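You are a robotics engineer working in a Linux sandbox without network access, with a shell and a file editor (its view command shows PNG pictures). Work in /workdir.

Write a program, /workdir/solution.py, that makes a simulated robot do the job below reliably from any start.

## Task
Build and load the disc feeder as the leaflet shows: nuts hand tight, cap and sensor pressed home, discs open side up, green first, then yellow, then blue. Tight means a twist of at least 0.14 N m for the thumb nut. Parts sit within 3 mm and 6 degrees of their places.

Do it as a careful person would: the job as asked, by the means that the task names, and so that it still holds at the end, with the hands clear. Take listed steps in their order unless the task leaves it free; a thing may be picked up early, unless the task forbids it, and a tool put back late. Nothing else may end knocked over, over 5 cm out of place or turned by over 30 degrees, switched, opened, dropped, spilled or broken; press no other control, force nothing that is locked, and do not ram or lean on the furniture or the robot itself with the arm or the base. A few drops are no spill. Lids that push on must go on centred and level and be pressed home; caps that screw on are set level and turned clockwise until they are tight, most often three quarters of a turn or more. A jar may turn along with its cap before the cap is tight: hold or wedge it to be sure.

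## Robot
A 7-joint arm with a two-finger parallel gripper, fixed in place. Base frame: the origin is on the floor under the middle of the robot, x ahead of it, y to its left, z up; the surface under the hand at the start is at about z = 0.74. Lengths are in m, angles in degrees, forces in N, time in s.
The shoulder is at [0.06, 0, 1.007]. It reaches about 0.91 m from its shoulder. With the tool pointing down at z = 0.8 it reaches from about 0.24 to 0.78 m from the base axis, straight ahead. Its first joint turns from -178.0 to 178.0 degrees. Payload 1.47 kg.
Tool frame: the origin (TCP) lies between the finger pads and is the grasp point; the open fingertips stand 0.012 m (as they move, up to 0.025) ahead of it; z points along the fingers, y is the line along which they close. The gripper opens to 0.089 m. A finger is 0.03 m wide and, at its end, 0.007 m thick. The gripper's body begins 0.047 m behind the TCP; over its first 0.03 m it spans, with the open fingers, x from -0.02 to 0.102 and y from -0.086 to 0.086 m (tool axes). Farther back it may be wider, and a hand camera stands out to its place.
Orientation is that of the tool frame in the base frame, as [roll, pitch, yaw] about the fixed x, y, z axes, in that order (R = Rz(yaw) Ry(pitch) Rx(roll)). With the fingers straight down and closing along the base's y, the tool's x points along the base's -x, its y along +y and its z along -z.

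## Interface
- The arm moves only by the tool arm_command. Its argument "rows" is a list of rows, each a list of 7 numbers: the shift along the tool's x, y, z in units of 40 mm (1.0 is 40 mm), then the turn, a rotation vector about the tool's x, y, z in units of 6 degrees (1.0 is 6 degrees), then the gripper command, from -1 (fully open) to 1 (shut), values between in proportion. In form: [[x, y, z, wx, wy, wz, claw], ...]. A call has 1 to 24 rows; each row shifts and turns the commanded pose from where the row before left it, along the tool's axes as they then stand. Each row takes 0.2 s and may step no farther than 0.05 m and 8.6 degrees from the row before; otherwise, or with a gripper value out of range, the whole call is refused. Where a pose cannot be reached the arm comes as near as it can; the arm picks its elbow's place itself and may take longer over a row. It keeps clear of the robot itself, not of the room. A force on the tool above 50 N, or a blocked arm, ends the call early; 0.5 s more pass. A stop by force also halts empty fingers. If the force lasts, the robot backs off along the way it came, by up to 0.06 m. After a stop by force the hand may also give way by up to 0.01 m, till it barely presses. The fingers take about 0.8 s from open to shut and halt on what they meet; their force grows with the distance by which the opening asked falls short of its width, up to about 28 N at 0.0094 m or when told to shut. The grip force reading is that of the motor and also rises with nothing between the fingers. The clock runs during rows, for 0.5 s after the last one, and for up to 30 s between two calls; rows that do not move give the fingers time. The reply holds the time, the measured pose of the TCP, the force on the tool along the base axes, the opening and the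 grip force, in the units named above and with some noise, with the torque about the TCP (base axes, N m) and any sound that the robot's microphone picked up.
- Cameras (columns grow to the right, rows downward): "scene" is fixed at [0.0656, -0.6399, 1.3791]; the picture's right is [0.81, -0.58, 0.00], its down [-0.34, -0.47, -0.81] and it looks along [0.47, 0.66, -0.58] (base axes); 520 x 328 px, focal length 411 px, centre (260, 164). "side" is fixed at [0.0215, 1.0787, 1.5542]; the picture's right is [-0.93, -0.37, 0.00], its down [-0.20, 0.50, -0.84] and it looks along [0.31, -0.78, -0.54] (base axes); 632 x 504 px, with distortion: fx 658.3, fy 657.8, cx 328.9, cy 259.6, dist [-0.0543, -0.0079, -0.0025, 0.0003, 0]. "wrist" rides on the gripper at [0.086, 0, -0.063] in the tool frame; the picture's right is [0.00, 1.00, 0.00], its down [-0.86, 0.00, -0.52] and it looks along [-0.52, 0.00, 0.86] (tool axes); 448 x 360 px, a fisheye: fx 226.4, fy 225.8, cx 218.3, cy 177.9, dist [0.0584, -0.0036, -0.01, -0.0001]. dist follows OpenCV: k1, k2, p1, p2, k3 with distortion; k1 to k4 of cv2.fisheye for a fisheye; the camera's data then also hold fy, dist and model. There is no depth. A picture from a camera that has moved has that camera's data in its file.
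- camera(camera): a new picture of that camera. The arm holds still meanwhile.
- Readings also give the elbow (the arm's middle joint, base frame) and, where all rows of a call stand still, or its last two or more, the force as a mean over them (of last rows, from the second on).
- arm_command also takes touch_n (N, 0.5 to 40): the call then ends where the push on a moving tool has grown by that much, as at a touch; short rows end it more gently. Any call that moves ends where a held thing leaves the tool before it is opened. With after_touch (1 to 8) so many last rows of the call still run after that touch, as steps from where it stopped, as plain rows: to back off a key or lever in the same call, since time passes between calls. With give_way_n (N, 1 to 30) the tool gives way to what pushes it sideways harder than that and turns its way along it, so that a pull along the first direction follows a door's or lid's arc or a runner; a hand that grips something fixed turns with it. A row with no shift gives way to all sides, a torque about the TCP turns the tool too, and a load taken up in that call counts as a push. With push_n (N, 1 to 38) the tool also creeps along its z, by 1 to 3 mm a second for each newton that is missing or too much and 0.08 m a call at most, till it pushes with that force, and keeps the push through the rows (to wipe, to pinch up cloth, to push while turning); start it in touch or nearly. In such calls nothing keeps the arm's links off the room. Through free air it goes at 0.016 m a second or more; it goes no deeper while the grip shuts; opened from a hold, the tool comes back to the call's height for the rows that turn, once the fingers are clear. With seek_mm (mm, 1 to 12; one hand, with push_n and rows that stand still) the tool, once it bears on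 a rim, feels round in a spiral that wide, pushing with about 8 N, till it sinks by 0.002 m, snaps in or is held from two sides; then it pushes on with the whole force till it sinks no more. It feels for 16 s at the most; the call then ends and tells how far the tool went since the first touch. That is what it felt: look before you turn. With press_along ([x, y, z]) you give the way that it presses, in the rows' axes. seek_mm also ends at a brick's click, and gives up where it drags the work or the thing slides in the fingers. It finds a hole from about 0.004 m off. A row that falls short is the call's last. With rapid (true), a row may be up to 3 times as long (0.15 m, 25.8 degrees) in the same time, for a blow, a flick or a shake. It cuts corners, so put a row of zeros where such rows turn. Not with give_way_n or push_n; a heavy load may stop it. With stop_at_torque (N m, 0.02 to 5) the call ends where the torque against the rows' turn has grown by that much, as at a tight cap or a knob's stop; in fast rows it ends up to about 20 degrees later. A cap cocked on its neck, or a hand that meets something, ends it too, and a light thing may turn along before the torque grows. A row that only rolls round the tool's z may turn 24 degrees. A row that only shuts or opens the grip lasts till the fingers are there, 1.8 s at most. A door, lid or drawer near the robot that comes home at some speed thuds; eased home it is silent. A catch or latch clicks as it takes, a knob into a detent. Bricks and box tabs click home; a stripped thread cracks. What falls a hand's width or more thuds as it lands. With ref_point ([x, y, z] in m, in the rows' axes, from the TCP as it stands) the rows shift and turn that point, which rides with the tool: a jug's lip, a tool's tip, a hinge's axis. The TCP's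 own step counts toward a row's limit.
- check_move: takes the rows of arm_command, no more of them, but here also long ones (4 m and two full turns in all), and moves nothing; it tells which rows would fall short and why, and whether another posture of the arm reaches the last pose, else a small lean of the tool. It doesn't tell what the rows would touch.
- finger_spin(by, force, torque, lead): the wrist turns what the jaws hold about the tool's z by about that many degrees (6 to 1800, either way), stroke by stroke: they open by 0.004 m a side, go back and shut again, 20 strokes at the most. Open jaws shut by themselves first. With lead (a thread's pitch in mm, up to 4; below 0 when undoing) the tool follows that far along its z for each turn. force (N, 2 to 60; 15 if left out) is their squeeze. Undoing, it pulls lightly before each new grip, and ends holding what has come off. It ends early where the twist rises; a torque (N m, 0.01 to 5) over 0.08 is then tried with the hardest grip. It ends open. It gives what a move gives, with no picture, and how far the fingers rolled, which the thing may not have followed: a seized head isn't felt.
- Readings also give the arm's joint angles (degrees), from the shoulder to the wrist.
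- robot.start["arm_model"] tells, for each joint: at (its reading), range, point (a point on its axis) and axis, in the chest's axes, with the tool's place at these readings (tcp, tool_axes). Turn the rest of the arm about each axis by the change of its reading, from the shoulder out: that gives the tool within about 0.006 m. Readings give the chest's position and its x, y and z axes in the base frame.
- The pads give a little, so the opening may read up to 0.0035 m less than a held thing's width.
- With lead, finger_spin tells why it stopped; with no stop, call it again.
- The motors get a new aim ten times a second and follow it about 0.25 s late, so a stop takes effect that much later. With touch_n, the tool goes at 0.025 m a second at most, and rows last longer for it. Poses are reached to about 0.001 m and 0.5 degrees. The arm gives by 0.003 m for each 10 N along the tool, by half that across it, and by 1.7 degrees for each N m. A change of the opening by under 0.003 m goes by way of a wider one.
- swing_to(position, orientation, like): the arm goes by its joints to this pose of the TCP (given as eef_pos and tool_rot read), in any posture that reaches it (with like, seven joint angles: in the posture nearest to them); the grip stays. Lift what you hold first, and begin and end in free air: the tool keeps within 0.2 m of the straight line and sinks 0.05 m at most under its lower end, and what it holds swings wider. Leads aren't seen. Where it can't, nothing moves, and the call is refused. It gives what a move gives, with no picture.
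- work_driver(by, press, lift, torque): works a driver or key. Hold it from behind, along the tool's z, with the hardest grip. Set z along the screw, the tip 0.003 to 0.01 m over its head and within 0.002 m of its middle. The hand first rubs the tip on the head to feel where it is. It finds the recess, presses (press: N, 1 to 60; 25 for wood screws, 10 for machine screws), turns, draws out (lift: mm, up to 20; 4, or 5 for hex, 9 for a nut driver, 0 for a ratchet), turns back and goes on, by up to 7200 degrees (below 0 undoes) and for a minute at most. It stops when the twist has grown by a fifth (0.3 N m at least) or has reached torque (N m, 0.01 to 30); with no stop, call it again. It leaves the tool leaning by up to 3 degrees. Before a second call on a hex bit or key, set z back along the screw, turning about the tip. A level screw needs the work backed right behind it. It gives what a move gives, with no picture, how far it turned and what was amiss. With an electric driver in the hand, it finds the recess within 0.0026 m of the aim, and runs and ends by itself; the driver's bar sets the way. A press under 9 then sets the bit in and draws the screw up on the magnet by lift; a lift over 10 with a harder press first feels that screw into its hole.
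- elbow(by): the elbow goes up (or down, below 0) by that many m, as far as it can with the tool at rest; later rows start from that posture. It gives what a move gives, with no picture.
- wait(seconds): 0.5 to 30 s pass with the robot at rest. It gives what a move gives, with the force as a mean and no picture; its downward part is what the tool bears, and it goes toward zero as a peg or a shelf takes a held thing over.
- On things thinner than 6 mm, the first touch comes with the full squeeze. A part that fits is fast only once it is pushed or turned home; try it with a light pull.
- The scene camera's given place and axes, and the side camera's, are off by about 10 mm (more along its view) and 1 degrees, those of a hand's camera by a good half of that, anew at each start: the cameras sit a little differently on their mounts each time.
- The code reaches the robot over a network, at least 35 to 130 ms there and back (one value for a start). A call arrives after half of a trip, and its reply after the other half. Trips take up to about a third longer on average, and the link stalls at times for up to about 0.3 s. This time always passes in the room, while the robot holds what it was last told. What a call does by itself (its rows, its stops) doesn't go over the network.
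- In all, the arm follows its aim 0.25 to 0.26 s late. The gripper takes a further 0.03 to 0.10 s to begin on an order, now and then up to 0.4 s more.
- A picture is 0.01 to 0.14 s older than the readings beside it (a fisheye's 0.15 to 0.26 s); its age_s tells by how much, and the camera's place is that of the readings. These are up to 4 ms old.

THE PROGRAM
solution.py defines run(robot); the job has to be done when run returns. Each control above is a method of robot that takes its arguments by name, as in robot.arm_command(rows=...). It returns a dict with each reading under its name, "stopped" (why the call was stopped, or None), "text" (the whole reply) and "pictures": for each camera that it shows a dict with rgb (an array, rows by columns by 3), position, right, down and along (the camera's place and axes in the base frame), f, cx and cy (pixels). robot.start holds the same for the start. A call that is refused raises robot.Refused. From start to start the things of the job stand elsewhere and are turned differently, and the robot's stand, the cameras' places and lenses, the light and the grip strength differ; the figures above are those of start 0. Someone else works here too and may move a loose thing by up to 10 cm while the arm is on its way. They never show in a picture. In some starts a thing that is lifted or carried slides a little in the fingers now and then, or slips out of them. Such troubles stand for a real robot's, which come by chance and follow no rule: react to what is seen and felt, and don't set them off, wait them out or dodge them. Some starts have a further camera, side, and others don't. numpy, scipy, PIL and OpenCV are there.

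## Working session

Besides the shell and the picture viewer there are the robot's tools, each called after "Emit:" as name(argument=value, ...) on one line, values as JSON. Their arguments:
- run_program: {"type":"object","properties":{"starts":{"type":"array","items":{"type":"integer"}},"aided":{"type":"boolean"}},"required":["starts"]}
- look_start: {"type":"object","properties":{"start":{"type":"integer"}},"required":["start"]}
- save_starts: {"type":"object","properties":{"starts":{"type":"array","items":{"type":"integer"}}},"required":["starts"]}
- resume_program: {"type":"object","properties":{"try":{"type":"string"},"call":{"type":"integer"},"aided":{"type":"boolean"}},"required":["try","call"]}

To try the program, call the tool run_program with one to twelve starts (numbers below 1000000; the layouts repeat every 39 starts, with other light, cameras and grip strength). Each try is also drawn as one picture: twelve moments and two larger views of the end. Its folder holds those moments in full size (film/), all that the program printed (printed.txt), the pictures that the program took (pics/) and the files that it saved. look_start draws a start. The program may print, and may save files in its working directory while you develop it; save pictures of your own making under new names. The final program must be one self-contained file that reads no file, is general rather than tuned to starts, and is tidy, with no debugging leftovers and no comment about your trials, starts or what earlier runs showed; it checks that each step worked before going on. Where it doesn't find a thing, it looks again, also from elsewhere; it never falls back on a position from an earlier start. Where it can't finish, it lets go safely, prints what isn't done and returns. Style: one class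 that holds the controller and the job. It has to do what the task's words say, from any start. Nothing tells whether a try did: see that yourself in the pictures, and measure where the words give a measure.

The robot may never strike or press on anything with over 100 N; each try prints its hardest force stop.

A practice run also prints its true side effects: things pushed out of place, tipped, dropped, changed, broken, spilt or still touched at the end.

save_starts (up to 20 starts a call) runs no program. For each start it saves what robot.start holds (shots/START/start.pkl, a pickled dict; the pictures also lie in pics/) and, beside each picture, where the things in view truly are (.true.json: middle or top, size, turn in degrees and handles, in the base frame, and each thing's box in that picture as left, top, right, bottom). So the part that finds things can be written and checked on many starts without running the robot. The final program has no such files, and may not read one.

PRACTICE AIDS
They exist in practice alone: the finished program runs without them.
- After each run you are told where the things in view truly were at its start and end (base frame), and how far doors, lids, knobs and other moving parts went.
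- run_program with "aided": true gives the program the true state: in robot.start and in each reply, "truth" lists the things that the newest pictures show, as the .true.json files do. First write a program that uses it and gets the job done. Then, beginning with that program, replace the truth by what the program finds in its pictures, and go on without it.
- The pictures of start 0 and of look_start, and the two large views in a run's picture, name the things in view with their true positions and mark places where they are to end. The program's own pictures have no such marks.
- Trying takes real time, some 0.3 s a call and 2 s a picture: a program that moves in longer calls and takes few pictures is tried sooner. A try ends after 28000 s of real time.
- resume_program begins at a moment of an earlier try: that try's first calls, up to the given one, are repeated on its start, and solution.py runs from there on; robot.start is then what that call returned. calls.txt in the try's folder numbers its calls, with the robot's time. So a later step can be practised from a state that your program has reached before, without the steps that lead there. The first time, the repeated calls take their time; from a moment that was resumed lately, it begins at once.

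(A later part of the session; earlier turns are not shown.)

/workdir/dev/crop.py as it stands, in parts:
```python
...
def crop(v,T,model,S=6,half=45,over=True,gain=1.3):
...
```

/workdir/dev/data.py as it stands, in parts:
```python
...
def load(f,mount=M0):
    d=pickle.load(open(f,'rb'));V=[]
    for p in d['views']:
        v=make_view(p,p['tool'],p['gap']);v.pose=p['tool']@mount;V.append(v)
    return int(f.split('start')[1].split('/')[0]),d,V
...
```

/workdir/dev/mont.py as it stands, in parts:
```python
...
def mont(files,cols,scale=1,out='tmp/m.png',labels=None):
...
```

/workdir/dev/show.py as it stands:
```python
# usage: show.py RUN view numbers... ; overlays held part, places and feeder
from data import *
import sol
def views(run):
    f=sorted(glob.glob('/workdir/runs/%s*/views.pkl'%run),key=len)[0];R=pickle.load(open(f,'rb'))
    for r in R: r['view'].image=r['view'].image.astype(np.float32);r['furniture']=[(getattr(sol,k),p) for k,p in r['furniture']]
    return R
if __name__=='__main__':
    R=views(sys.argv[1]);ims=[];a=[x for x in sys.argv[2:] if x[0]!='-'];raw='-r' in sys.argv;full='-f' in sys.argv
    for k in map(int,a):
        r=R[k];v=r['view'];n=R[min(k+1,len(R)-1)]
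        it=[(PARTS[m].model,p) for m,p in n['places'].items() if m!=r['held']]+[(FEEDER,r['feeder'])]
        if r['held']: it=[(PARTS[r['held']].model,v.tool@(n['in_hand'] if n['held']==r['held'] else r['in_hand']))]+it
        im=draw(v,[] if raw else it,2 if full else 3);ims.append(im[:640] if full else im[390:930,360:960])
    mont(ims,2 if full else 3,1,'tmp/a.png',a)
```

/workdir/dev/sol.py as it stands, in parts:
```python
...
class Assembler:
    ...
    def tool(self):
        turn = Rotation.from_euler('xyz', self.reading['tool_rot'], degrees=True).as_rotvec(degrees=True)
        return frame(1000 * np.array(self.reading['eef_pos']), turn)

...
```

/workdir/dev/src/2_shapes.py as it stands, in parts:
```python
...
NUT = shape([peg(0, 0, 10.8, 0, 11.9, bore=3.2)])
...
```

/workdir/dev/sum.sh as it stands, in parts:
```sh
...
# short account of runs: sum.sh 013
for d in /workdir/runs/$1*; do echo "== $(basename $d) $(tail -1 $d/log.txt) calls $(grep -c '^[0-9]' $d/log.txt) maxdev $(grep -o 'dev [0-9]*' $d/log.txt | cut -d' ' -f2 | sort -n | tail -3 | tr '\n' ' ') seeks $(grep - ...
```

Emit:
run_program(starts=[106,107,108,110,111,112,113,114,116,103,123,135])

```text
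start 106: the program ran to its end; ended at 1106 s after 556 calls; force stops 0; side effects: none; picture: runs/034_start106/film.png
truly, at the start (base frame, m): pusher block middle [0.13, 0.619, 0.763], turned 27.0 degrees; air cylinder middle [0.08, 0.483, 0.761], turned -130.0 degrees; magazine bridge middle [0.312, 0.229, 0.748], turned -125.0 degrees; magazine tube middle [0.714, 0.281, 0.78], turned 120.0 degrees; test disc middle [0.375, 0.541, 0.752], turned 44.0 degrees; test disc middle [0.246, 0.699, 0.752], turned 15.0 degrees; test disc middle [0.182, 0.337, 0.752], turned 156.0 degrees; light sensor middle [0.61, 0.055, 0.757], turned 23.0 degrees; thumb nut middle [0.454, 0.014, 0.746], turned 175.0 degrees; thumb nut middle [0.553, 0.374, 0.746], turned 91.0 degrees; pivot cap middle [0.406, 0.5, 0.748], turned 44.0 degrees; kitting tray middle [0.543, 0.161, 0.746], turned -45.0 degrees; leaflet middle [0.574, 0.587, 0.873], turned -35.0 degrees
truly, at the end (base frame, m): pusher block middle [0.358, 0.382, 0.773], turned -44.0 degrees; air cylinder middle [0.304, 0.435, 0.787], turned -45.0 degrees; magazine bridge middle [0.4, 0.34, 0.789], turned -45.0 degrees; magazine tube middle [0.4, 0.34, 0.827], turned 134.0 degrees; test disc middle [0.401, 0.341, 0.766], turned -177.0 degrees; test disc middle [0.4, 0.34, 0.79], turned 79.0 degrees; test disc middle [0.399, 0.339, 0.814], turned -140.0 degrees; light sensor middle [0.48, 0.325, 0.771], turned -45.0 degrees; thumb nut middle [0.365, 0.305, 0.803], turned 157.0 degrees; thumb nut middle [0.434, 0.375, 0.803], turned 88.0 degrees; pivot cap middle [0.265, 0.475, 0.796], turned -90.0 degrees; kitting tray middle [0.543, 0.161, 0.746], turned -45.0 degrees; leaflet middle [0.574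, 0.587, 0.873], turned -35.0 degrees; kitting tray middle [0.115, 0.556, 0.746], turned -46.0 degrees
The feeder is built and loaded.

start 107: the program ran to its end; ended at 975 s after 478 calls; force stops 0; side effects: none; picture: runs/034_start107/film.png
truly, at the start (base frame, m): pusher block middle [0.117, 0.517, 0.763], turned 97.0 degrees; air cylinder middle [0.301, 0.715, 0.757], turned 133.0 degrees; magazine bridge middle [0.602, 0.192, 0.752], turned -43.0 degrees; magazine tube middle [0.281, 0.214, 0.78], turned -48.0 degrees; test disc middle [0.245, 0.542, 0.756], turned -102.0 degrees; test disc middle [0.405, 0.523, 0.752], turned 168.0 degrees; test disc middle [0.221, 0.279, 0.752], turned 148.0 degrees; light sensor middle [0.686, 0.164, 0.761], turned 41.0 degrees; thumb nut middle [0.579, -0.002, 0.75], turned -150.0 degrees; thumb nut middle [0.352, 0.205, 0.746], turned -38.0 degrees; pivot cap middle [0.208, 0.369, 0.748], turned -60.0 degrees; kitting tray middle [0.175, 0.529, 0.746], turned -45.0 degrees
truly, at the end (base frame, m): pusher block middle [0.393, 0.347, 0.773], turned -45.0 degrees; air cylinder middle [0.34, 0.401, 0.787], turned -45.0 degrees; magazine bridge middle [0.435, 0.305, 0.789], turned -45.0 degrees; magazine tube middle [0.435, 0.305, 0.827], turned -49.0 degrees; test disc middle [0.435, 0.303, 0.766], turned 140.0 degrees; test disc middle [0.435, 0.304, 0.79], turned -51.0 degrees; test disc middle [0.434, 0.304, 0.814], turned 41.0 degrees; light sensor middle [0.515, 0.289, 0.771], turned -45.0 degrees; thumb nut middle [0.4, 0.27, 0.803], turned -79.0 degrees; thumb nut middle [0.47, 0.339, 0.803], turned -35.0 degrees; pivot cap middle [0.3, 0.44, 0.794], turned -178.0 degrees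; kitting tray middle [0.601, 0.129, 0.746], turned -46.0 degrees; leaflet middle [0.598, 0.536, 0.873], turned -43.0 degrees; kitting tray middle [0.175, 0.529, 0.746], turned -45.0 degrees
The feeder is built and loaded.

start 108: the program ran to its end; ended at 1155 s after 601 calls; force stops 0; side effects: none; picture: runs/034_start108/film.png
truly, at the start (base frame, m): pusher block middle [0.331, 0.256, 0.763], turned -90.0 degrees; air cylinder middle [0.396, 0.214, 0.761], turned -97.0 degrees; magazine bridge middle [0.467, -0.37, 0.752], turned 82.0 degrees; magazine tube middle [0.326, -0.155, 0.78], turned 41.0 degrees; test disc middle [0.597, -0.056, 0.752], turned 170.0 degrees; test disc middle [0.604, 0.051, 0.752], turned 142.0 degrees; test disc middle [0.467, 0.132, 0.756], turned 117.0 degrees; light sensor middle [0.612, -0.23, 0.757], turned 168.0 degrees; thumb nut middle [0.259, -0.142, 0.746], turned 115.0 degrees; thumb nut middle [0.589, -0.174, 0.746], turned 118.0 degrees; pivot cap middle [0.523, 0.287, 0.751], turned 46.0 degrees; kitting tray middle [0.421, 0.21, 0.746], turned -94.0 degrees; leaflet middle [0.793, -0.061, 0.873], turned -76.0 degrees
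truly, at the end (base frame, m): pusher block middle [0.474, -0.083, 0.773], turned -90.0 degrees; air cylinder middle [0.474, -0.007, 0.787], turned -90.0 degrees; magazine bridge middle [0.473, -0.142, 0.789], turned 90.0 degrees; magazine tube middle [0.474, -0.142, 0.827], turned 56.0 degrees; test disc middle [0.474, -0.142, 0.766], turned 86.0 degrees; test disc middle [0.472, -0.141, 0.79], turned 100.0 degrees; test disc middle [0.472, -0.142, 0.814], turned 11.0 degrees; light sensor middle [0.519, -0.21, 0.771], turned -90.0 degrees; thumb nut middle [0.522, -0.142, 0.803], turned 50.0 degrees; thumb nut middle [0.424, -0.142, 0.803], turned 100.0 degrees; pivot cap middle [0.473, 0.049, 0.794], turned -118.0 degrees; kitting tray middle [0.448, -0.37, 0.746], turned -90.0 degrees; kitting tray middle [0.421, 0.21, 0.746], turned -94.0 degrees; leaflet middle [0.793, -0.061, 0.873], turned -76.0 degrees
Trying again: the fingers met something on the way to the second nut.
The feeder is built and loaded.

start 110: the program ran to its end; ended at 4776 s after 1241 calls; force stops 2, the hardest at 50 N; side effects: none; picture: runs/034_start110/film.png
truly, at the start (base frame, m): pusher block middle [0.442, 0.684, 0.759], turned -179.0 degrees; air cylinder middle [0.195, 0.492, 0.761], turned 40.0 degrees; magazine bridge middle [0.65, 0.097, 0.752], turned 133.0 degrees; magazine tube middle [0.778, 0.214, 0.78], turned 117.0 degrees; test disc middle [0.307, 0.298, 0.752], turned -140.0 degrees; test disc middle [0.419, 0.446, 0.752], turned 10.0 degrees; test disc middle [0.333, 0.179, 0.752], turned 156.0 degrees; light sensor middle [0.618, -0.065, 0.761], turned 31.0 degrees; thumb nut middle [0.511, 0.359, 0.746], turned -175.0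 degrees; thumb nut middle [0.675, 0.212, 0.746], turned 40.0 degrees; pivot cap middle [0.467, 0.124, 0.748], turned 152.0 degrees; kitting tray middle [0.634, 0.033, 0.746], turned -49.0 degrees
truly, at the end (base frame, m): pusher block middle [0.464, 0.276, 0.773], turned -45.0 degrees; air cylinder middle [0.411, 0.33, 0.787], turned -45.0 degrees; magazine bridge middle [0.506, 0.234, 0.789], turned 135.0 degrees; magazine tube middle [0.778, 0.214, 0.78], turned 117.0 degrees; test disc middle [0.307, 0.298, 0.752], turned -140.0 degrees; test disc middle [0.413, 0.454, 0.752], turned 9.0 degrees; test disc middle [0.333, 0.179, 0.752], turned 156.0 degrees; light sensor middle [0.586, 0.218, 0.771], turned -45.0 degrees; thumb nut middle [0.471, 0.199, 0.803], turned 39.0 degrees; thumb nut middle [0.675, 0.212, 0.746], turned 40.0 degrees; pivot cap middle [0.371, 0.369, 0.794], turned -86.0 degrees; kitting tray middle [0.634, 0.033, 0.746], turned -49.0 degrees; leaflet middle [0.638, 0.48, 0.873], turned -54.0 degrees; kitting tray middle [0.21, 0.462, 0.746], turned -45.0 degrees
Trying again: the held thing left the tool; the commanded pose is now the measured one.
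Trying again: the held thing left the tool; the commanded pose is now the measured one.
Trying again: the hand had no room to grip the first nut.
Trying again: the held thing left the tool; the commanded pose is now the measured one.
Trying again: stopped in row 1: the held thing left the tool; the commanded pose is now the measured one.
Trying again: stopped in row 2: the held thing left the tool; the commanded pose is now the measured one.
Trying again: the held thing left the tool; the commanded pose is now the measured one.
Stopped: the first nut could not be fitted. Not fitted: first nut, second nut, tube, green disc, yellow disc, blue disc.

start 111: the program ran to its end; ended at 1173 s after 562 calls; force stops 0; side effects: none; picture: runs/034_start111/film.png
truly, at the start (base frame, m): pusher block middle [0.247, 0.578, 0.763], turned -142.0 degrees; air cylinder middle [0.37, 0.282, 0.757], turned -52.0 degrees; magazine bridge middle [0.758, 0.204, 0.752], turned -43.0 degrees; magazine tube middle [0.806, 0.106, 0.784], turned 42.0 degrees; test disc middle [0.456, 0.283, 0.752], turned -120.0 degrees; test disc middle [0.262, 0.456, 0.756], turned -4.0 degrees; test disc middle [0.344, 0.485, 0.756], turned -55.0 degrees; light sensor middle [0.689, 0.345, 0.757], turned -44.0 degrees; thumb nut middle [0.535, 0.126, 0.746], turned -96.0 degrees; thumb nut middle [0.488, 0.192, 0.746], turned -98.0 degrees; pivot cap middle [0.29, 0.347, 0.748], turned 150.0 degrees; kitting tray middle [0.309, 0.542, 0.746], turned -43.0 degrees
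truly, at the end (base frame, m): pusher block middle [0.535, 0.347, 0.773], turned -45.0 degrees; air cylinder middle [0.482, 0.4, 0.787], turned -45.0 degrees; magazine bridge middle [0.577, 0.305, 0.789], turned -45.0 degrees; magazine tube middle [0.577, 0.305, 0.827], turned 58.0 degrees; test disc middle [0.578, 0.304, 0.766], turned 147.0 degrees; test disc middle [0.576, 0.304, 0.79], turned -107.0 degrees; test disc middle [0.578, 0.305, 0.814], turned -162.0 degrees; light sensor middle [0.657, 0.289, 0.771], turned -45.0 degrees; thumb nut middle [0.542, 0.27, 0.803], turned -96.0 degrees; thumb nut middle [0.611, 0.339, 0.803], turned -117.0 degrees; pivot cap middle [0.441, 0.44, 0.794], turned 57.0 degrees; kitting tray middle [0.757, 0.14, 0.746], turned -46.0 degrees; leaflet middle [0.739, 0.56, 0.873], turned -48.0 degrees; kitting tray middle [0.309, 0.542, 0.746], turned -43.0 degrees
The feeder is built and loaded.

start 112: the program ran to its end; ended at 1414 s after 625 calls; force stops 0; side effects: none; picture: runs/034_start112/film.png
truly, at the start (base frame, m): pusher block middle [0.267, 0.326, 0.759], turned 150.0 degrees; air cylinder middle [0.434, 0.754, 0.757], turned 99.0 degrees; magazine bridge middle [0.431, 0.224, 0.748], turned 40.0 degrees; magazine tube middle [0.612, 0.374, 0.78], turned -70.0 degrees; test disc middle [0.205, 0.599, 0.756], turned -107.0 degrees; test disc middle [0.436, 0.621, 0.752], turned -97.0 degrees; test disc middle [0.269, 0.474, 0.756], turned -69.0 degrees; light sensor middle [0.809, 0.223, 0.757], turned -32.0 degrees; thumb nut middle [0.603, 0.03, 0.75], turned 30.0 degrees; thumb nut middle [0.306, 0.232, 0.746], turned 144.0 degrees; pivot cap middle [0.165, 0.461, 0.751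], turned -116.0 degrees; kitting tray middle [0.216, 0.528, 0.746], turned -49.0 degrees
truly, at the end (base frame, m): pusher block middle [0.464, 0.347, 0.773], turned -45.0 degrees; air cylinder middle [0.411, 0.401, 0.787], turned -45.0 degrees; magazine bridge middle [0.506, 0.305, 0.789], turned 135.0 degrees; magazine tube middle [0.505, 0.306, 0.827], turned -55.0 degrees; test disc middle [0.505, 0.304, 0.766], turned 115.0 degrees; test disc middle [0.505, 0.306, 0.79], turned 158.0 degrees; test disc middle [0.505, 0.307, 0.814], turned -168.0 degrees; light sensor middle [0.586, 0.289, 0.771], turned -45.0 degrees; thumb nut middle [0.471, 0.27, 0.803], turned 72.0 degrees; thumb nut middle [0.54, 0.339, 0.803], turned 117.0 degrees; pivot cap middle [0.371, 0.44, 0.794], turned -57.0 degrees; kitting tray middle [0.626, 0.116, 0.746], turned -55.0 degrees; leaflet middle [0.703, 0.514, 0.873], turned -49.0 degrees; kitting tray middle [0.216, 0.528, 0.746], turned -49.0 degrees
Trying again: the fingers missed the bridge.
Trying again: the fingers missed the bridge.
The feeder is built and loaded.

start 113: the program ran to its end; ended at 1043 s after 520 calls; force stops 0; side effects: none; picture: runs/034_start113/film.png
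truly, at the start (base frame, m): pusher block middle [0.176, 0.602, 0.763], turned 30.0 degrees; air cylinder middle [0.343, 0.283, 0.757], turned -5.0 degrees; magazine bridge middle [0.623, 0.224, 0.752], turned -42.0 degrees; magazine tube middle [0.576, 0.096, 0.784], turned -124.0 degrees; test disc middle [0.46, 0.708, 0.752], turned 24.0 degrees; test disc middle [0.243, 0.334, 0.752], turned 87.0 degrees; test disc middle [0.225, 0.545, 0.756], turned 19.0 degrees; light sensor middle [0.458, 0.211, 0.757], turned 123.0 degrees; thumb nut middle [0.514, 0.23, 0.746], turned 142.0 degrees; thumb nut middle [0.381, 0.173, 0.746], turned 155.0 degrees; pivot cap middle [0.313, 0.203, 0.748], turned 52.0 degrees
truly, at the end (base frame, m): pusher block middle [0.429, 0.382, 0.773], turned -45.0 degrees; air cylinder middle [0.376, 0.436, 0.787], turned -45.0 degrees; magazine bridge middle [0.471, 0.34, 0.789], turned -45.0 degrees; magazine tube middle [0.47, 0.34, 0.827], turned -94.0 degrees; test disc middle [0.469, 0.341, 0.766], turned -82.0 degrees; test disc middle [0.471, 0.34, 0.79], turned -14.0 degrees; test disc middle [0.47, 0.34, 0.814], turned -103.0 degrees; light sensor middle [0.551, 0.325, 0.771], turned -45.0 degrees; thumb nut middle [0.436, 0.305, 0.803], turned -146.0 degrees; thumb nut middle [0.505, 0.375, 0.803], turned 152.0 degrees; pivot cap middle [0.335, 0.475, 0.794], turned 142.0 degrees; kitting tray middle [0.623, 0.161, 0.746], turned -45.0 degrees; leaflet middle [0.677, 0.482, 0.873], turned -42.0 degrees; kitting tray middle [0.211, 0.553, 0.746], turned -45.0 degrees
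The feeder is built and loaded.

start 114: the program ran to its end; ended at 1047 s after 517 calls; force stops 0; side effects: none; picture: runs/034_start114/film.png
truly, at the start (base frame, m): pusher block middle [0.354, 0.239, 0.763], turned -86.0 degrees; air cylinder middle [0.272, 0.241, 0.757], turned 88.0 degrees; magazine bridge middle [0.54, -0.343, 0.752], turned -87.0 degrees; magazine tube middle [0.307, -0.313, 0.78], turned 71.0 degrees; test disc middle [0.342, -0.009, 0.752], turned 27.0 degrees; test disc middle [0.577, 0.053, 0.752], turned -19.0 degrees; test disc middle [0.525, 0.142, 0.756], turned 19.0 degrees; light sensor middle [0.382, -0.232, 0.757], turned 99.0 degrees; thumb nut middle [0.358, -0.081, 0.746], turned 68.0 degrees; thumb nut middle [0.323, -0.19, 0.746], turned -155.0 degrees; pivot cap middle [0.537, 0.285, 0.751], turned 100.0 degrees; kitting tray middle [0.448, 0.2, 0.746], turned -90.0 degrees; leaflet middle [0.738, 0.006, 0.873], turned -97.0 degrees
truly, at the end (base frame, m): pusher block middle [0.473, -0.083, 0.773], turned -90.0 degrees; air cylinder middle [0.473, -0.008, 0.787], turned -90.0 degrees; magazine bridge middle [0.474, -0.142, 0.789], turned -90.0 degrees; magazine tube middle [0.474, -0.143, 0.827], turned 100.0 degrees; test disc middle [0.472, -0.144, 0.766], turned -56.0 degrees; test disc middle [0.475, -0.142, 0.79], turned -147.0 degrees; test disc middle [0.473, -0.143, 0.814], turned -85.0 degrees; light sensor middle [0.519, -0.21, 0.771], turned -90.0 degrees; thumb nut middle [0.424, -0.142, 0.803], turned 48.0 degrees; thumb nut middle [0.522, -0.142, 0.803], turned -155.0 degrees; pivot cap middle [0.473, 0.049, 0.794], turned -79.0 degrees; kitting tray middle [0.495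, -0.388, 0.746], turned -90.0 degrees; leaflet middle [0.738, 0.006, 0.873], turned -97.0 degrees; kitting tray middle [0.448, 0.2, 0.746], turned -90.0 degrees
Trying again: the held thing left the tool; the commanded pose is now the measured one.
The feeder is built and loaded.

start 116: the program ran to its end; ended at 1005 s after 533 calls; force stops 0; side effects: none; picture: runs/034_start116/film.png
truly, at the start (base frame, m): pusher block middle [0.274, 0.316, 0.759], turned 179.0 degrees; air cylinder middle [0.341, 0.712, 0.757], turned -61.0 degrees; magazine bridge middle [0.597, 0.172, 0.752], turned 129.0 degrees; magazine tube middle [0.594, 0.039, 0.784], turned -117.0 degrees; test disc middle [0.509, 0.472, 0.752], turned -17.0 degrees; test disc middle [0.261, 0.552, 0.756], turned 70.0 degrees; test disc middle [0.436, 0.556, 0.752], turned 34.0 degrees; light sensor middle [0.651, 0.132, 0.761], turned 152.0 degrees; thumb nut middle [0.662, 0.245, 0.75], turned 35.0 degrees; thumb nut middle [0.416, 0.208, 0.746], turned -36.0 degrees; pivot cap middle [0.194, 0.678, 0.751], turned -133.0 degrees; kitting tray middle [0.185, 0.564, 0.746], turned -41.0 degrees
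truly, at the end (base frame, m): pusher block middle [0.429, 0.382, 0.773], turned -45.0 degrees; air cylinder middle [0.376, 0.435, 0.787], turned -45.0 degrees; magazine bridge middle [0.471, 0.341, 0.789], turned 135.0 degrees; magazine tube middle [0.471, 0.341, 0.827], turned -72.0 degrees; test disc middle [0.47, 0.341, 0.766], turned -60.0 degrees; test disc middle [0.47, 0.341, 0.79], turned -51.0 degrees; test disc middle [0.47, 0.34, 0.814], turned -74.0 degrees; light sensor middle [0.551, 0.325, 0.771], turned -45.0 degrees; thumb nut middle [0.436, 0.305, 0.803], turned 43.0 degrees; thumb nut middle [0.505, 0.375, 0.803], turned -38.0 degrees; pivot cap middle [0.335, 0.475, 0.794], turned 61.0 degrees; kitting tray middle [0.612, 0.145, 0.746], turned -48.0 degrees; leaflet middle [0.716, 0.495, 0.873], turned -42.0 degrees; kitting tray middle [0.185, 0.564, 0.746], turned -41.0 degrees
Trying again: the first nut is not where it was.
The feeder is built and loaded.

start 103: the program ran to its end; ended at 1155 s after 599 calls; force stops 0; side effects: none; picture: runs/034_start103/film.png
truly, at the start (base frame, m): pusher block middle [0.463, 0.08, 0.759], turned -146.0 degrees; air cylinder middle [0.276, 0.304, 0.761], turned -157.0 degrees; magazine bridge middle [0.765, 0.011, 0.752], turned -41.0 degrees; magazine tube middle [0.757, 0.213, 0.78], turned 151.0 degrees; test disc middle [0.507, 0.011, 0.752], turned -28.0 degrees; test disc middle [0.491, 0.581, 0.752], turned 59.0 degrees; test disc middle [0.559, 0.385, 0.752], turned 55.0 degrees; light sensor middle [0.679, 0.228, 0.757], turned 14.0 degrees; thumb nut middle [0.676, -0.205, 0.746], turned 149.0 degrees; thumb nut middle [0.376, 0.059, 0.746], turned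 -145.0 degrees; pivot cap middle [0.537, 0.527, 0.748], turned 30.0 degrees; kitting tray middle [0.345, 0.352, 0.746], turned -45.0 degrees
truly, at the end (base frame, m): pusher block middle [0.571, 0.17, 0.773], turned -45.0 degrees; air cylinder middle [0.517, 0.223, 0.787], turned -45.0 degrees; magazine bridge middle [0.612, 0.128, 0.789], turned -45.0 degrees; magazine tube middle [0.612, 0.128, 0.827], turned 152.0 degrees; test disc middle [0.611, 0.127, 0.766], turned -78.0 degrees; test disc middle [0.612, 0.128, 0.79], turned -58.0 degrees; test disc middle [0.613, 0.129, 0.814], turned 15.0 degrees; light sensor middle [0.692, 0.112, 0.771], turned -45.0 degrees; thumb nut middle [0.577, 0.093, 0.803], turned 117.0 degrees; thumb nut middle [0.646, 0.163, 0.803], turned -163.0 degrees; pivot cap middle [0.477, 0.263, 0.794], turned 121.0 degrees; kitting tray middle [0.766, -0.052, 0.746], turned -44.0 degrees; kitting tray middle [0.345, 0.352, 0.746], turned -45.0 degrees; leaflet middle [0.767, 0.415, 0.873], turned -43.0 degrees
The feeder is built and loaded.

start 123: the program ran to its end; ended at 1139 s after 557 calls; force stops 0; side effects: none; picture: runs/034_start123/film.png
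truly, at the start (base frame, m): pusher block middle [0.284, 0.216, 0.759], turned -20.0 degrees; air cylinder middle [0.231, 0.488, 0.761], turned 61.0 degrees; magazine bridge middle [0.621, 0.074, 0.752], turned -39.0 degrees; magazine tube middle [0.654, 0.262, 0.78], turned 74.0 degrees; test disc middle [0.598, 0.313, 0.752], turned 136.0 degrees; test disc middle [0.373, 0.624, 0.752], turned -2.0 degrees; test disc middle [0.169, 0.302, 0.752], turned 155.0 degrees; light sensor middle [0.71, 0.201, 0.757], turned 127.0 degrees; thumb nut middle [0.402, 0.155, 0.746], turned -71.0 degrees; thumb nut middle [0.353, 0.119, 0.746], turned 16.0 degrees; pivot cap middle [0.293, 0.46, 0.751], turned 117.0 degrees
truly, at the end (base frame, m): pusher block middle [0.464, 0.276, 0.773], turned -45.0 degrees; air cylinder middle [0.411, 0.33, 0.787], turned -45.0 degrees; magazine bridge middle [0.505, 0.234, 0.789], turned -45.0 degrees; magazine tube middle [0.506, 0.234, 0.827], turned 89.0 degrees; test disc middle [0.506, 0.235, 0.766], turned 100.0 degrees; test disc middle [0.506, 0.234, 0.79], turned -105.0 degrees; test disc middle [0.507, 0.233, 0.814], turned 67.0 degrees; light sensor middle [0.586, 0.218, 0.771], turned -45.0 degrees; thumb nut middle [0.54, 0.269, 0.803], turned -87.0 degrees; thumb nut middle [0.471, 0.199, 0.803], turned 11.0 degrees; pivot cap middle [0.371, 0.369, 0.794], turned -168.0 degrees; kitting tray middle [0.624, 0.011, 0.746], turned -42.0 degrees; kitting tray middle [0.246, 0.458, 0.746], turned -45.0 degrees; leaflet middle [0.682, 0.491, 0.873], turned -52.0 degrees
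The feeder is built and loaded.

start 135: the program ran to its end; ended at 1094 s after 582 calls; force stops 0; side effects: none; picture: runs/034_start135/film.png
truly, at the start (base frame, m): pusher block middle [0.187, 0.378, 0.759], turned 122.0 degrees; air cylinder middle [0.103, 0.632, 0.761], turned 132.0 degrees; magazine bridge middle [0.535, 0.28, 0.752], turned -42.0 degrees; magazine tube middle [0.533, 0.445, 0.78], turned -144.0 degrees; test disc middle [0.328, 0.797, 0.752], turned -87.0 degrees; test disc middle [0.053, 0.586, 0.756], turned -81.0 degrees; test disc middle [0.403, 0.587, 0.752], turned 28.0 degrees; light sensor middle [0.507, 0.142, 0.761], turned 60.0 degrees; thumb nut middle [0.317, 0.345, 0.746], turned -110.0 degrees; thumb nut middle [0.317, 0.227, 0.746], turned -34.0 degrees; pivot cap middle [0.22, 0.716, 0.751], turned -48.0 degrees; kitting tray middle [0.124, 0.641, 0.746], turned -48.0 degrees
truly, at the end (base frame, m): pusher block middle [0.358, 0.453, 0.773], turned -45.0 degrees; air cylinder middle [0.305, 0.507, 0.787], turned -45.0 degrees; magazine bridge middle [0.399, 0.411, 0.789], turned -45.0 degrees; magazine tube middle [0.399, 0.411, 0.827], turned -114.0 degrees; test disc middle [0.4, 0.411, 0.766], turned -41.0 degrees; test disc middle [0.4, 0.412, 0.79], turned -31.0 degrees; test disc middle [0.398, 0.411, 0.814], turned 55.0 degrees; light sensor middle [0.48, 0.395, 0.771], turned -45.0 degrees; thumb nut middle [0.365, 0.376, 0.803], turned -99.0 degrees; thumb nut middle [0.434, 0.445, 0.803], turned -53.0 degrees; pivot cap middle [0.264, 0.546, 0.794], turned -153.0 degrees; kitting tray middle [0.536, 0.217, 0.746], turned -45.0 degrees; leaflet middle [0.605, 0.597,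 0.873], turned -44.0 degrees; kitting tray middle [0.124, 0.641, 0.746], turned -48.0 degrees
The feeder is built and loaded.
```

```bash
cd /workdir; awk '/== install first nut/,0' runs/034_start110/log.txt | grep -v "travel<\|^  view\|# tray\|# settle\|set_fingers<hover" | sed 's/; the commanded.*//; s/, ((.*//; s/ J \[[^]]*\]//; s/  */ /g' | cut -c1-150 | head -150
```

```text
== install first nut cpu 214
 # newest 0.82
 # grip [-0. -0. 27.66] [-109.58 -142.8 -0. ] 22 20 twist 21.56 lean 0.00
362 set_fingers<reach_for<approach 2 [510.9 359. 832.5] F [ 0.2 0.2 -0.2] gap 42.1 
 # newest 0.81
367 pick<install<work [511.9 358.9 787. ] F [-0.5 -0.1 0.9] gap 42.1 dev 0
368 pick<install<work 3 {'touch_n': 6} [511.9 358.6 767.3] F [ 0.2 -1.1 -0.4] gap 42.1 
369 set_fingers<pick<install 2 [511.9 358.4 767.4] F [0.7 0.7 1. ] gap 22.3 
 # gripped 0.83 [-0.21 0.22 0. ] [ 0.3 -0.45 -0.39]
372 pick<install<work 3 {'touch_n': 14} [511.8 359.3 780.3] F [ 0. -0.1 -1.3] gap 22.3 
 # MISHAP the held thing left the tool
376 recover<install<work 3 {'touch_n': 15} [509.4 329.9 854.5] F [ 0.3 -0.6 0.8] gap 10.1 
 # fallen first nut [((0.85), (0.16), (0.71), ([436., 426., 745.]), 1)
401 set_fingers<point_at<drag 2 [465.9 348.9 919.5] F [ 0.1 0.8 -1.4] gap 0.2 
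404 point_at<drag<choose_grip [440.2 415.8 780.5] F [-0.2 -0.1 -0.1] gap 0.2 dev 3
405 press<drag<choose_grip 7 {'push_n': 4} [440.4 416.6 776.2] F [-1.3 -1.2 4.4] gap 0.2 
406 press<drag<choose_grip 17 {'push_n': 4} [458.9 401.7 776.4] F [-1.5 1.6 4.5] gap 0.2 
407 drag<choose_grip<approach 5 [460.7 400.4 809.4] F [ 0.4 -0.7 0.1] gap 0.2 
 # MISHAP the hand had no room to grip the first nut
409 recover<install<work 3 {'touch_n': 15} [460.3 398.8 822.2] F [-0.2 0.5 0.1] gap 0.2 
 # fallen first nut [((0.8), (0.22), (0.7), ([455., 413., 746.]), 0)
 # newest 0.72
 # grip [-12.05 -0. 27.91] [-20.9 158.76 -3.69] 22.00 7 twist 16.67 lean 20.00
449 set_fingers<reach_for<approach 2 [434.4 372.1 826.1] F [ 0.1 -0.3 0.3] gap 28.6 
 # newest 0.75
457 pick<install<work [452. 407.6 791.7] F [ 0.5 -0.4 0.7] gap 28.6 dev 0
458 pick<install<work 3 {'touch_n': 6} [455.3 415.4 769.4] F [0.8 0.7 0. ] gap 28.6 
459 set_fingers<pick<install 2 [455.3 415.3 769.5] F [-0.8 0.6 0.1] gap 22.1 
 # gripped 0.61 [-0.1 0.2 -0.04] [-0.54 1.1 -0.72]
462 pick<install<work 3 {'touch_n': 14} [456.4 413.8 782.7] F [ 0.3 -0.1 0.8] gap 20.8 
 # MISHAP the held thing left the tool
465 recover<install<work 2 {'touch_n': 15} [457.4 415.1 795.1] F [-1.2 -0.1 0.4] gap 10.0 
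 # fallen first nut [((0.78), (0.22), (0.65), ([455., 414., 746.]), 0)
 # newest 0.80
 # grip [-10. 0. 26.84] [ 90. -155.88 -0. ] 22.00 7 twist 1.66 lean 0.00
497 set_fingers<reach_for<approach 2 [462.1 421.6 832. ] F [ 0.8 -0.4 0.4] gap 29.7 
 # newest 0.69
502 pick<install<work [462.2 421.5 787. ] F [-0.4 -0.1 0.7] gap 29.7 dev 0
503 pick<install<work 3 {'touch_n': 6} [462. 420.7 767.8] F [ 0.2 -0.3 -0.2] gap 29.7 
504 set_fingers<pick<install 2 [462. 420.8 767.8] F [-0.2 -0.4 0.1] gap 21.6 
 # gripped 0.68 [-0.45 0.23 0. ] [-0.3 -0.61 1. ]
507 pick<install<work 3 {'touch_n': 14} [462.5 422. 779.4] F [-0.9 -1.2 -0.3] gap 21.6 
 # hold 0.68 [-0. -0. -0.06] [ 0. 0. -0.] <
 # hold 0.73 [-0.22 0. 0.32] [0. 0.64 0. ] 
519 bring<put<install [479.7 204.2 835.6] F [-0.4 0.1 -0.2] gap 21.6 dev 2
 # hold 0.67 [-0. -0. -0.02] [ 0. 0. -0.] 
 # hold 0.74 [-0.22 0.01 0.37] [-0. 0.67 0. ] <
522 press<seat<put 10 {'push_n': 6} [479.8 204.7 824.6] F [-3.4 -1. 5.6] gap 21.6 
 # seat [ 0.07 -0.09 -0.73] False
523 set_fingers<release<put 2 [479.8 204.7 824.6] F [ 0.3 0.3 -0.3] gap 30.8 
524 release<put<install 2 [479.5 203. 841.3] F [-0.3 0.4 0. ] gap 30.8 
525 set_fingers<tighten<install 2 [479.5 203.2 841.7] F [0.5 1.2 0.6] gap 31.6 
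527 tighten<install<work [471.4 199.3 830.8] F [-0.3 -0.6 0.3] gap 31.6 dev 3
528 tighten<install<work {'by': 1440, 'force': 25, 'torque': 0.2, 'lead': 1.0} [471.1 198.7 831. ] F [ 0.2 -0.3 0.5] gap 33.0 
 # spun [-0.04 -0.61 5.62] strokes: 7
529 tighten<install<work [471.1 198.7 828.7] F [-0.4 -0.7 -0.1] gap 33.0 dev 0
530 tighten<install<work {'by': 1440, 'force': 25, 'torque': 0.2, 'lead': 1.0} [470.1 200.2 829.3] F [-0.2 -0.2 0.4] gap 33.7 
 # spun [-1.04 0.89 3.92] strokes: 6
531 tighten<install<work [471.6 199.7 826.5] F [ 0.5 0.2 -0.2] gap 33.7 dev 1
532 tighten<install<work {'by': 1440, 'force': 25, 'torque': 0.2, 'lead': 1.0} [470.1 198.6 826.4] F [ 0.9 0.6 -0.1] gap 32.8 
 # spun [-1.04 -0.71 1.02] strokes: 6
533 tighten<install<work [471.2 199.5 825.7] F [-0.2 -0.1 -0.2] gap 32.8 dev 1
534 tighten<install<work {'by': 1440, 'force': 25, 'torque': 0.2, 'lead': 1.0} [470.8 198.9 826.8] F [0.3 0.7 0.1] gap 32.8 
 # spun [-0.34 -0.41 1.42] strokes: 6
535 tighten<install<work [470.9 198.9 825.9] F [-0.2 0.4 -0.4] gap 32.8 dev 1
536 tighten<install<work {'by': 1440, 'force': 25, 'torque': 0.2, 'lead': 1.0} [470.7 198.6 825.9] F [-1.2 1.1 -0.4] gap 32.8 
 # spun [-0.44 -0.71 0.52] strokes: 6
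537 tighten<install<work [470.4 198.6 824.8] F [ 0.1 -0.3 0.5] gap 32.8 dev 1
538 tighten<install<work {'by': 1440, 'force': 25, 'torque': 0.2, 'lead': 1.0} [472. 199.4 825.2] F [-0.2 -0.1 -0.2] gap 33.8 
 # spun [ 0.86 0.09 -0.18] strokes: 6
539 tighten<install<work 4 [472.6 200.3 855.4] F [0.9 0.4 0.6] gap 33.8 
540 install<work<run 3 [471.2 198.4 878.9] F [0.6 0.1 0.1] gap 88.9 
 # fallen first nut [((0.79), (0.19), (0.47), ([472., 199., 803.]), 4)
 # newest 0.82
 # grip [ 0. -0. 27.66] [-173.87 -46.59 -0. ] 22 20 twist -5.27 lean 1.68
566 set_fingers<reach_for<approach 2 [466.6 199.8 888.5] F [-0.6 0.2 -0.2] gap 42.6 
 # newest 0.63
571 pick<install<work [471. 198.8 844. ] F [0.2 0.5 0.4] gap 42.0 dev 2
572 pick<install<work 3 {'touch_n': 6} [471.2 199.9 824.8] F [ 0.2 -0.5 0.2] gap 42.0 
573 set_fingers<pick<install 2 [471.1 200. 824.8] F [-0.2 0.2 -0.2] gap 21.7 
 # gripped 0.56 [-0.68 0.25 -0. ] [-0.14 0.91 0.61]
576 pick<install<work 3 {'touch_n': 14} [471.1 198.9 836.6] F [-0.1 0.7 -1.2] gap 21.7 
 # hold 0.73 [-0. -0.01 -0. ] [0. 0. 0.] <
 # hold 0.75 [ 0.13 -0.01 -0.03] [0. 0.57 0. ] 
582 bring<put<install [472.1 199.9 835.9] F [ 0. -0.2 0.4] gap 21.7 dev 2
 # hold 0.69 [-0. 0. 0.] [ 0. 0. -0.] <
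 # hold 0.71 [ 0.14 0.01 -0.03] [0. 0.58 0. ] 
585 press<seat<put 10 {'push_n': 6} [471.7 199.9 828.3] F [0.3 0.3 0. ] gap 21.7 
 # seat [-0.16 0.15 2.81] False
586 set_fingers<release<put 2 [471.7 199.9 828.4] F [ 1.1 -0.5 -0.5] gap 30.9 
587 release<put<install 2 [470.9 199.9 847.4] F [ 0. 0.5 -0.7] gap 30.9 
588 set_fingers<tighten<install 2 [471.2 200. 847.5] F [-0.6 -0.3 0.1] gap 31.7 
590 tighten<install<work [471. 199.3 831.3] F [ 0.3 -0.3 -0.2] gap 31.7 dev 3
591 tighten<install<work {'by': 1440, 'force': 25, 'torque': 0.2, 'lead': 1.0} [470.8 199.3 833.1] F [-1.5 -0.3 3.3] gap 0.0 STOP the force on the too
 # spun [-0.34 -0.01 7.72] strokes: 5
592 tighten<install<work 4 [470.6 199.3 833.4] F [-0.3 -0.6 0.6] gap 0.0 STOP stopped in row 1: the held thing left the tool
 # MISHAP stopped in row 1: the held thing left the tool
594 recover<install<work 3 {'touch_n': 15} [470.9 200.6 844.8] F [ 0.1 1.2 -0.1] gap 0.0 
 # fallen first nut [((0.6), (0.04), (0.07), ([345., 289., 756.]), 86)
 # newest 0.83
 # grip [-0. -0. 27.66] [-142.8 -109.58 -0. ] 22 20 twist 4.07 lean 1.85
623 set_fingers<reach_for<approach 2 [468.1 199.9 888.8] F [-0.3 -0.6 0.7] gap 42.1 
 # newest 0.62
628 pick<install<work [470.1 199.8 843.5] F [0.6 0. 0.6] gap 42.1 dev 2
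629 pick<install<work 3 {'touch_n': 6} [469.6 198.9 824.4] F [0. 0.8 0.4] gap 42.1 
630 set_fingers<pick<install 2 [469.6 198.9 824.3] F [-0.9 0.2 -0.2] gap 21.6 
 # gripped 0.67 [-0.35 0.29 0. ] [-0.76 -1.07 -0.24]
633 pick<install<work 3 {'touch_n': 14} [468.8 199.5 836.6] F [0. 1.6 0.3] gap 21.6 
 # hold 0.75 [-0. -0.02 -0.03] [0. 0. 0.] <
 # hold 0.75 [-0.03 -0.05 -0.01] [ 0.02 -0.08 -0. ] 
639 bring<put<install [470.7 199. 835.6] F [ 0. 0.3 -0.9] gap 21.6 dev 2
 # hold 0.70 [-0. -0.01 0.04] [0. 0. 0.] <
 # hold 0.70 [ 0.02 -0.02 0.03] [0.02 0.11 0. ] 
642 press<seat<put 10 {'push_n': 6} [470.6 199.1 824.2] F [-3.8 -1.3 6. ] gap 21.6 
 # seat [ 0.38 0.24 -0.46] False
643 set_fingers<release<put 2 [470.6 199.1 824.2] F [-0.8 -0.1 0.3] gap 30.7 
644 release<put<install 2 [469.9 197.7 841.8] F [ 0.1 -1. 0.2] gap 30.7 
645 set_fingers<tighten<install 2 [469.9 197.6 842.2] F [ 0.8 -0.5 0.3] gap 32.0 
648 tighten<install<work [471. 199.5 831.5] F [ 0.2 -0.4 1.2] gap 32.0 dev 3
649 tighten<install<work {'by': 1440, 'force': 25, 'torque': 0.2, 'lead': 1.0} [471.3 199. 830.5] F [ 0.2 -0.1 -0.2] gap 32.3 
 # spun [ 0.16 -0.31 5.12] strokes: 7
650 tighten<install<work [471.3 199.3 828.5] F [-0.6 1. 0.2] gap 32.3 dev 1
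651 tighten<install<work {'by': 1440, 'force': 25, 'torque': 0.2, 'lead': 1.0} [471. 198.8 828.9] F [-0.3 -0.3 0.2] gap 32.3 
 # spun [-0.14 -0.51 3.52] strokes: 6
652 tighten<install<work [470.9 199.4 826.1] F [ 0. 0.1 -0.7] gap 32.3 dev 1
653 tighten<install<work {'by': 1440, 'force': 25, 'torque': 0.2, 'lead': 1.0} [471.3 198.8 827.1] F [-0.5 1.1 -0.3] gap 32.3 
 # spun [ 0.16 -0.51 1.72] strokes: 6
654 tighten<install<work [471.2 198.7 824.8] F [-0.3 0.2 0.8] gap 32.3 dev 0
655 tighten<install<work {'by': 1440, 'force': 25, 'torque': 0.2, 'lead': 1.0} [471.2 198.9 826.4] F [-0.2 0.8 0.6] gap 32.3 
 # spun [ 0.06 -0.41 1.02] strokes: 6
656 tighten<install<work [471.2 198.8 825.3] F [ 0.3 -0.1 -0.4] gap 32.3 dev 0
657 tighten<install<work {'by': 1440, 'force': 25, 'torque': 0.2, 'lead': 1.0} [470.3 199. 826.2] F [ 0.4 -0.4 -0.7] gap 32.3 
 # spun [-0.84 -0.31 0.82] strokes: 6
658 tighten<install<work [471.3 199.5 825. ] F [ 1.2 -0.2 -0.7] gap 32.3 dev 1
659 tighten<install<work {'by': 1440, 'force': 25, 'torque': 0.2, 'lead': 1.0} [470.1 199.3 826.4] F [-0.3 0.1 -0.3] gap 32.3 
 # spun [-1.04 -0.01 1.02] strokes: 6
660 tighten<install<work 3 [469.9 199.2 856.7] F [-0.7 -0.2 0.1] gap 32.3 
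661 install<work<run 3 [469.4 200.3 881.6] F [-0.5 -0.6 0. ] gap 88.7 
 # fallen first nut [((0.43), (0.07), (0.48), ([470., 199., 814.]), 2)
 # newest 0.68
 # grip [ 0.34 -0. 30.35] [-179.93 0. 5.16] 22.00 20 twist -0.75 lean 0.00
687 set_fingers<reach_for<approach 2 [471.2 199.1 888.9] F [0.9 0.5 0.1] gap 41.5 
 # newest 0.63
692 pick<install<work [471.7 199.8 844.1] F [ 0.3 0.7 -1.3] gap 41.5 dev 3
693 pick<install<work 3 {'touch_n': 6} [470.5 200.6 826.2] F [-0.1 0.7 1.1] gap 41.5 
694 set_fingers<pick<install 2 [470.9 200.1 826.5] F [ 0.7 -2.2 0.2] gap 21.2 
 # gripped 0.51 [-0.3 0.1 0.01] [-0.19 0.25 -0.31]
697 pick<install<work 4 {'touch_n': 14} [471. 200. 838.4] F [ 0.6 0.1 -0.7] gap 21.2 
 # hold 0.69 [-0.01 0.03 -0.14] [-0. -0. 0.] <
 # hold 0.72 [-0.14 0.05 -0.19] [-0.01 -0.81 -0. ] 
```

```bash
cd /workdir; cat > /tmp/c.py <<'E'
import sys; sys.path.insert(0,'/workdir/dev')
from crop import *
ims=[];lab=[]
R=views('034_start110')
ks=[k for k,r in enumerate(R) if r['name']=='first nut' and r['who'] in('inspect','pick','check_hold')]
for k in ks[:12]:
    r=R[k];v=r['view'];T=v.tool@r['in_hand'] if r['held'] else r['places']['first nut']
    ims.append(crop(v,T,NUT,5,32,False,1.2));lab.append('%d %s'%(k,r['who']))
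mont(ims,4,1,'tmp/a.png',lab)
E
OMP_NUM_THREADS=1 python3 /tmp/c.py; grep "# seat" runs/034_start110/log.txt | cut -c1-60 | tail -14 | tr '\n' ' '; python3 - <<'E'
import json,glob
for f in glob.glob('/workdir/shots/32/pics/*.true.json')[:1]:
    d=json.load(open(f))
    for t in (d if isinstance(d,list) else d['things']):
        if 'nut' in t['name']: print(t)
E
```

```text
  # seat [ 0.36 -0.32 -0.22] False   # seat [-0.96  0.57  0.87] False   # seat [ 0.07 -0.09 -0.73] False   # seat [-0.16  0.15  2.81] False   # seat [ 0.38  0.24 -0.46] False   # seat [ 0.12  0.31 -0.6 ] False   # seat [ 0.2  -0.2  -0.48] False   # seat [ 0.03  0.2  -0.7 ] False   # seat [ 0.17  0.15 -0.62] False   # seat [ 0.43  0.15 -0.57] False   # seat [ 0.23  0.55 -0.6 ] False   # seat [ 0.11  0.08 -0.61] False   # seat [-0.02  0.06 -0.37] False   # seat [ 0.15 -0.17 -0.24] False {'name': 'thumb nut', 'centre': [0.511, 0.359, 0.746], 'size': [0.022, 0.022, 0.012], 'yaw': -175.0, 'tilt': 0, 'foot_top_z': [0.74, 0.752], 'box': [248, 168, 259, 179]}
{'name': 'thumb nut', 'centre': [0.675, 0.212, 0.746], 'size': [0.022, 0.022, 0.012], 'yaw': 40.0, 'tilt': 0, 'foot_top_z': [0.74, 0.752], 'box': [184, 227, 193, 236]}
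```

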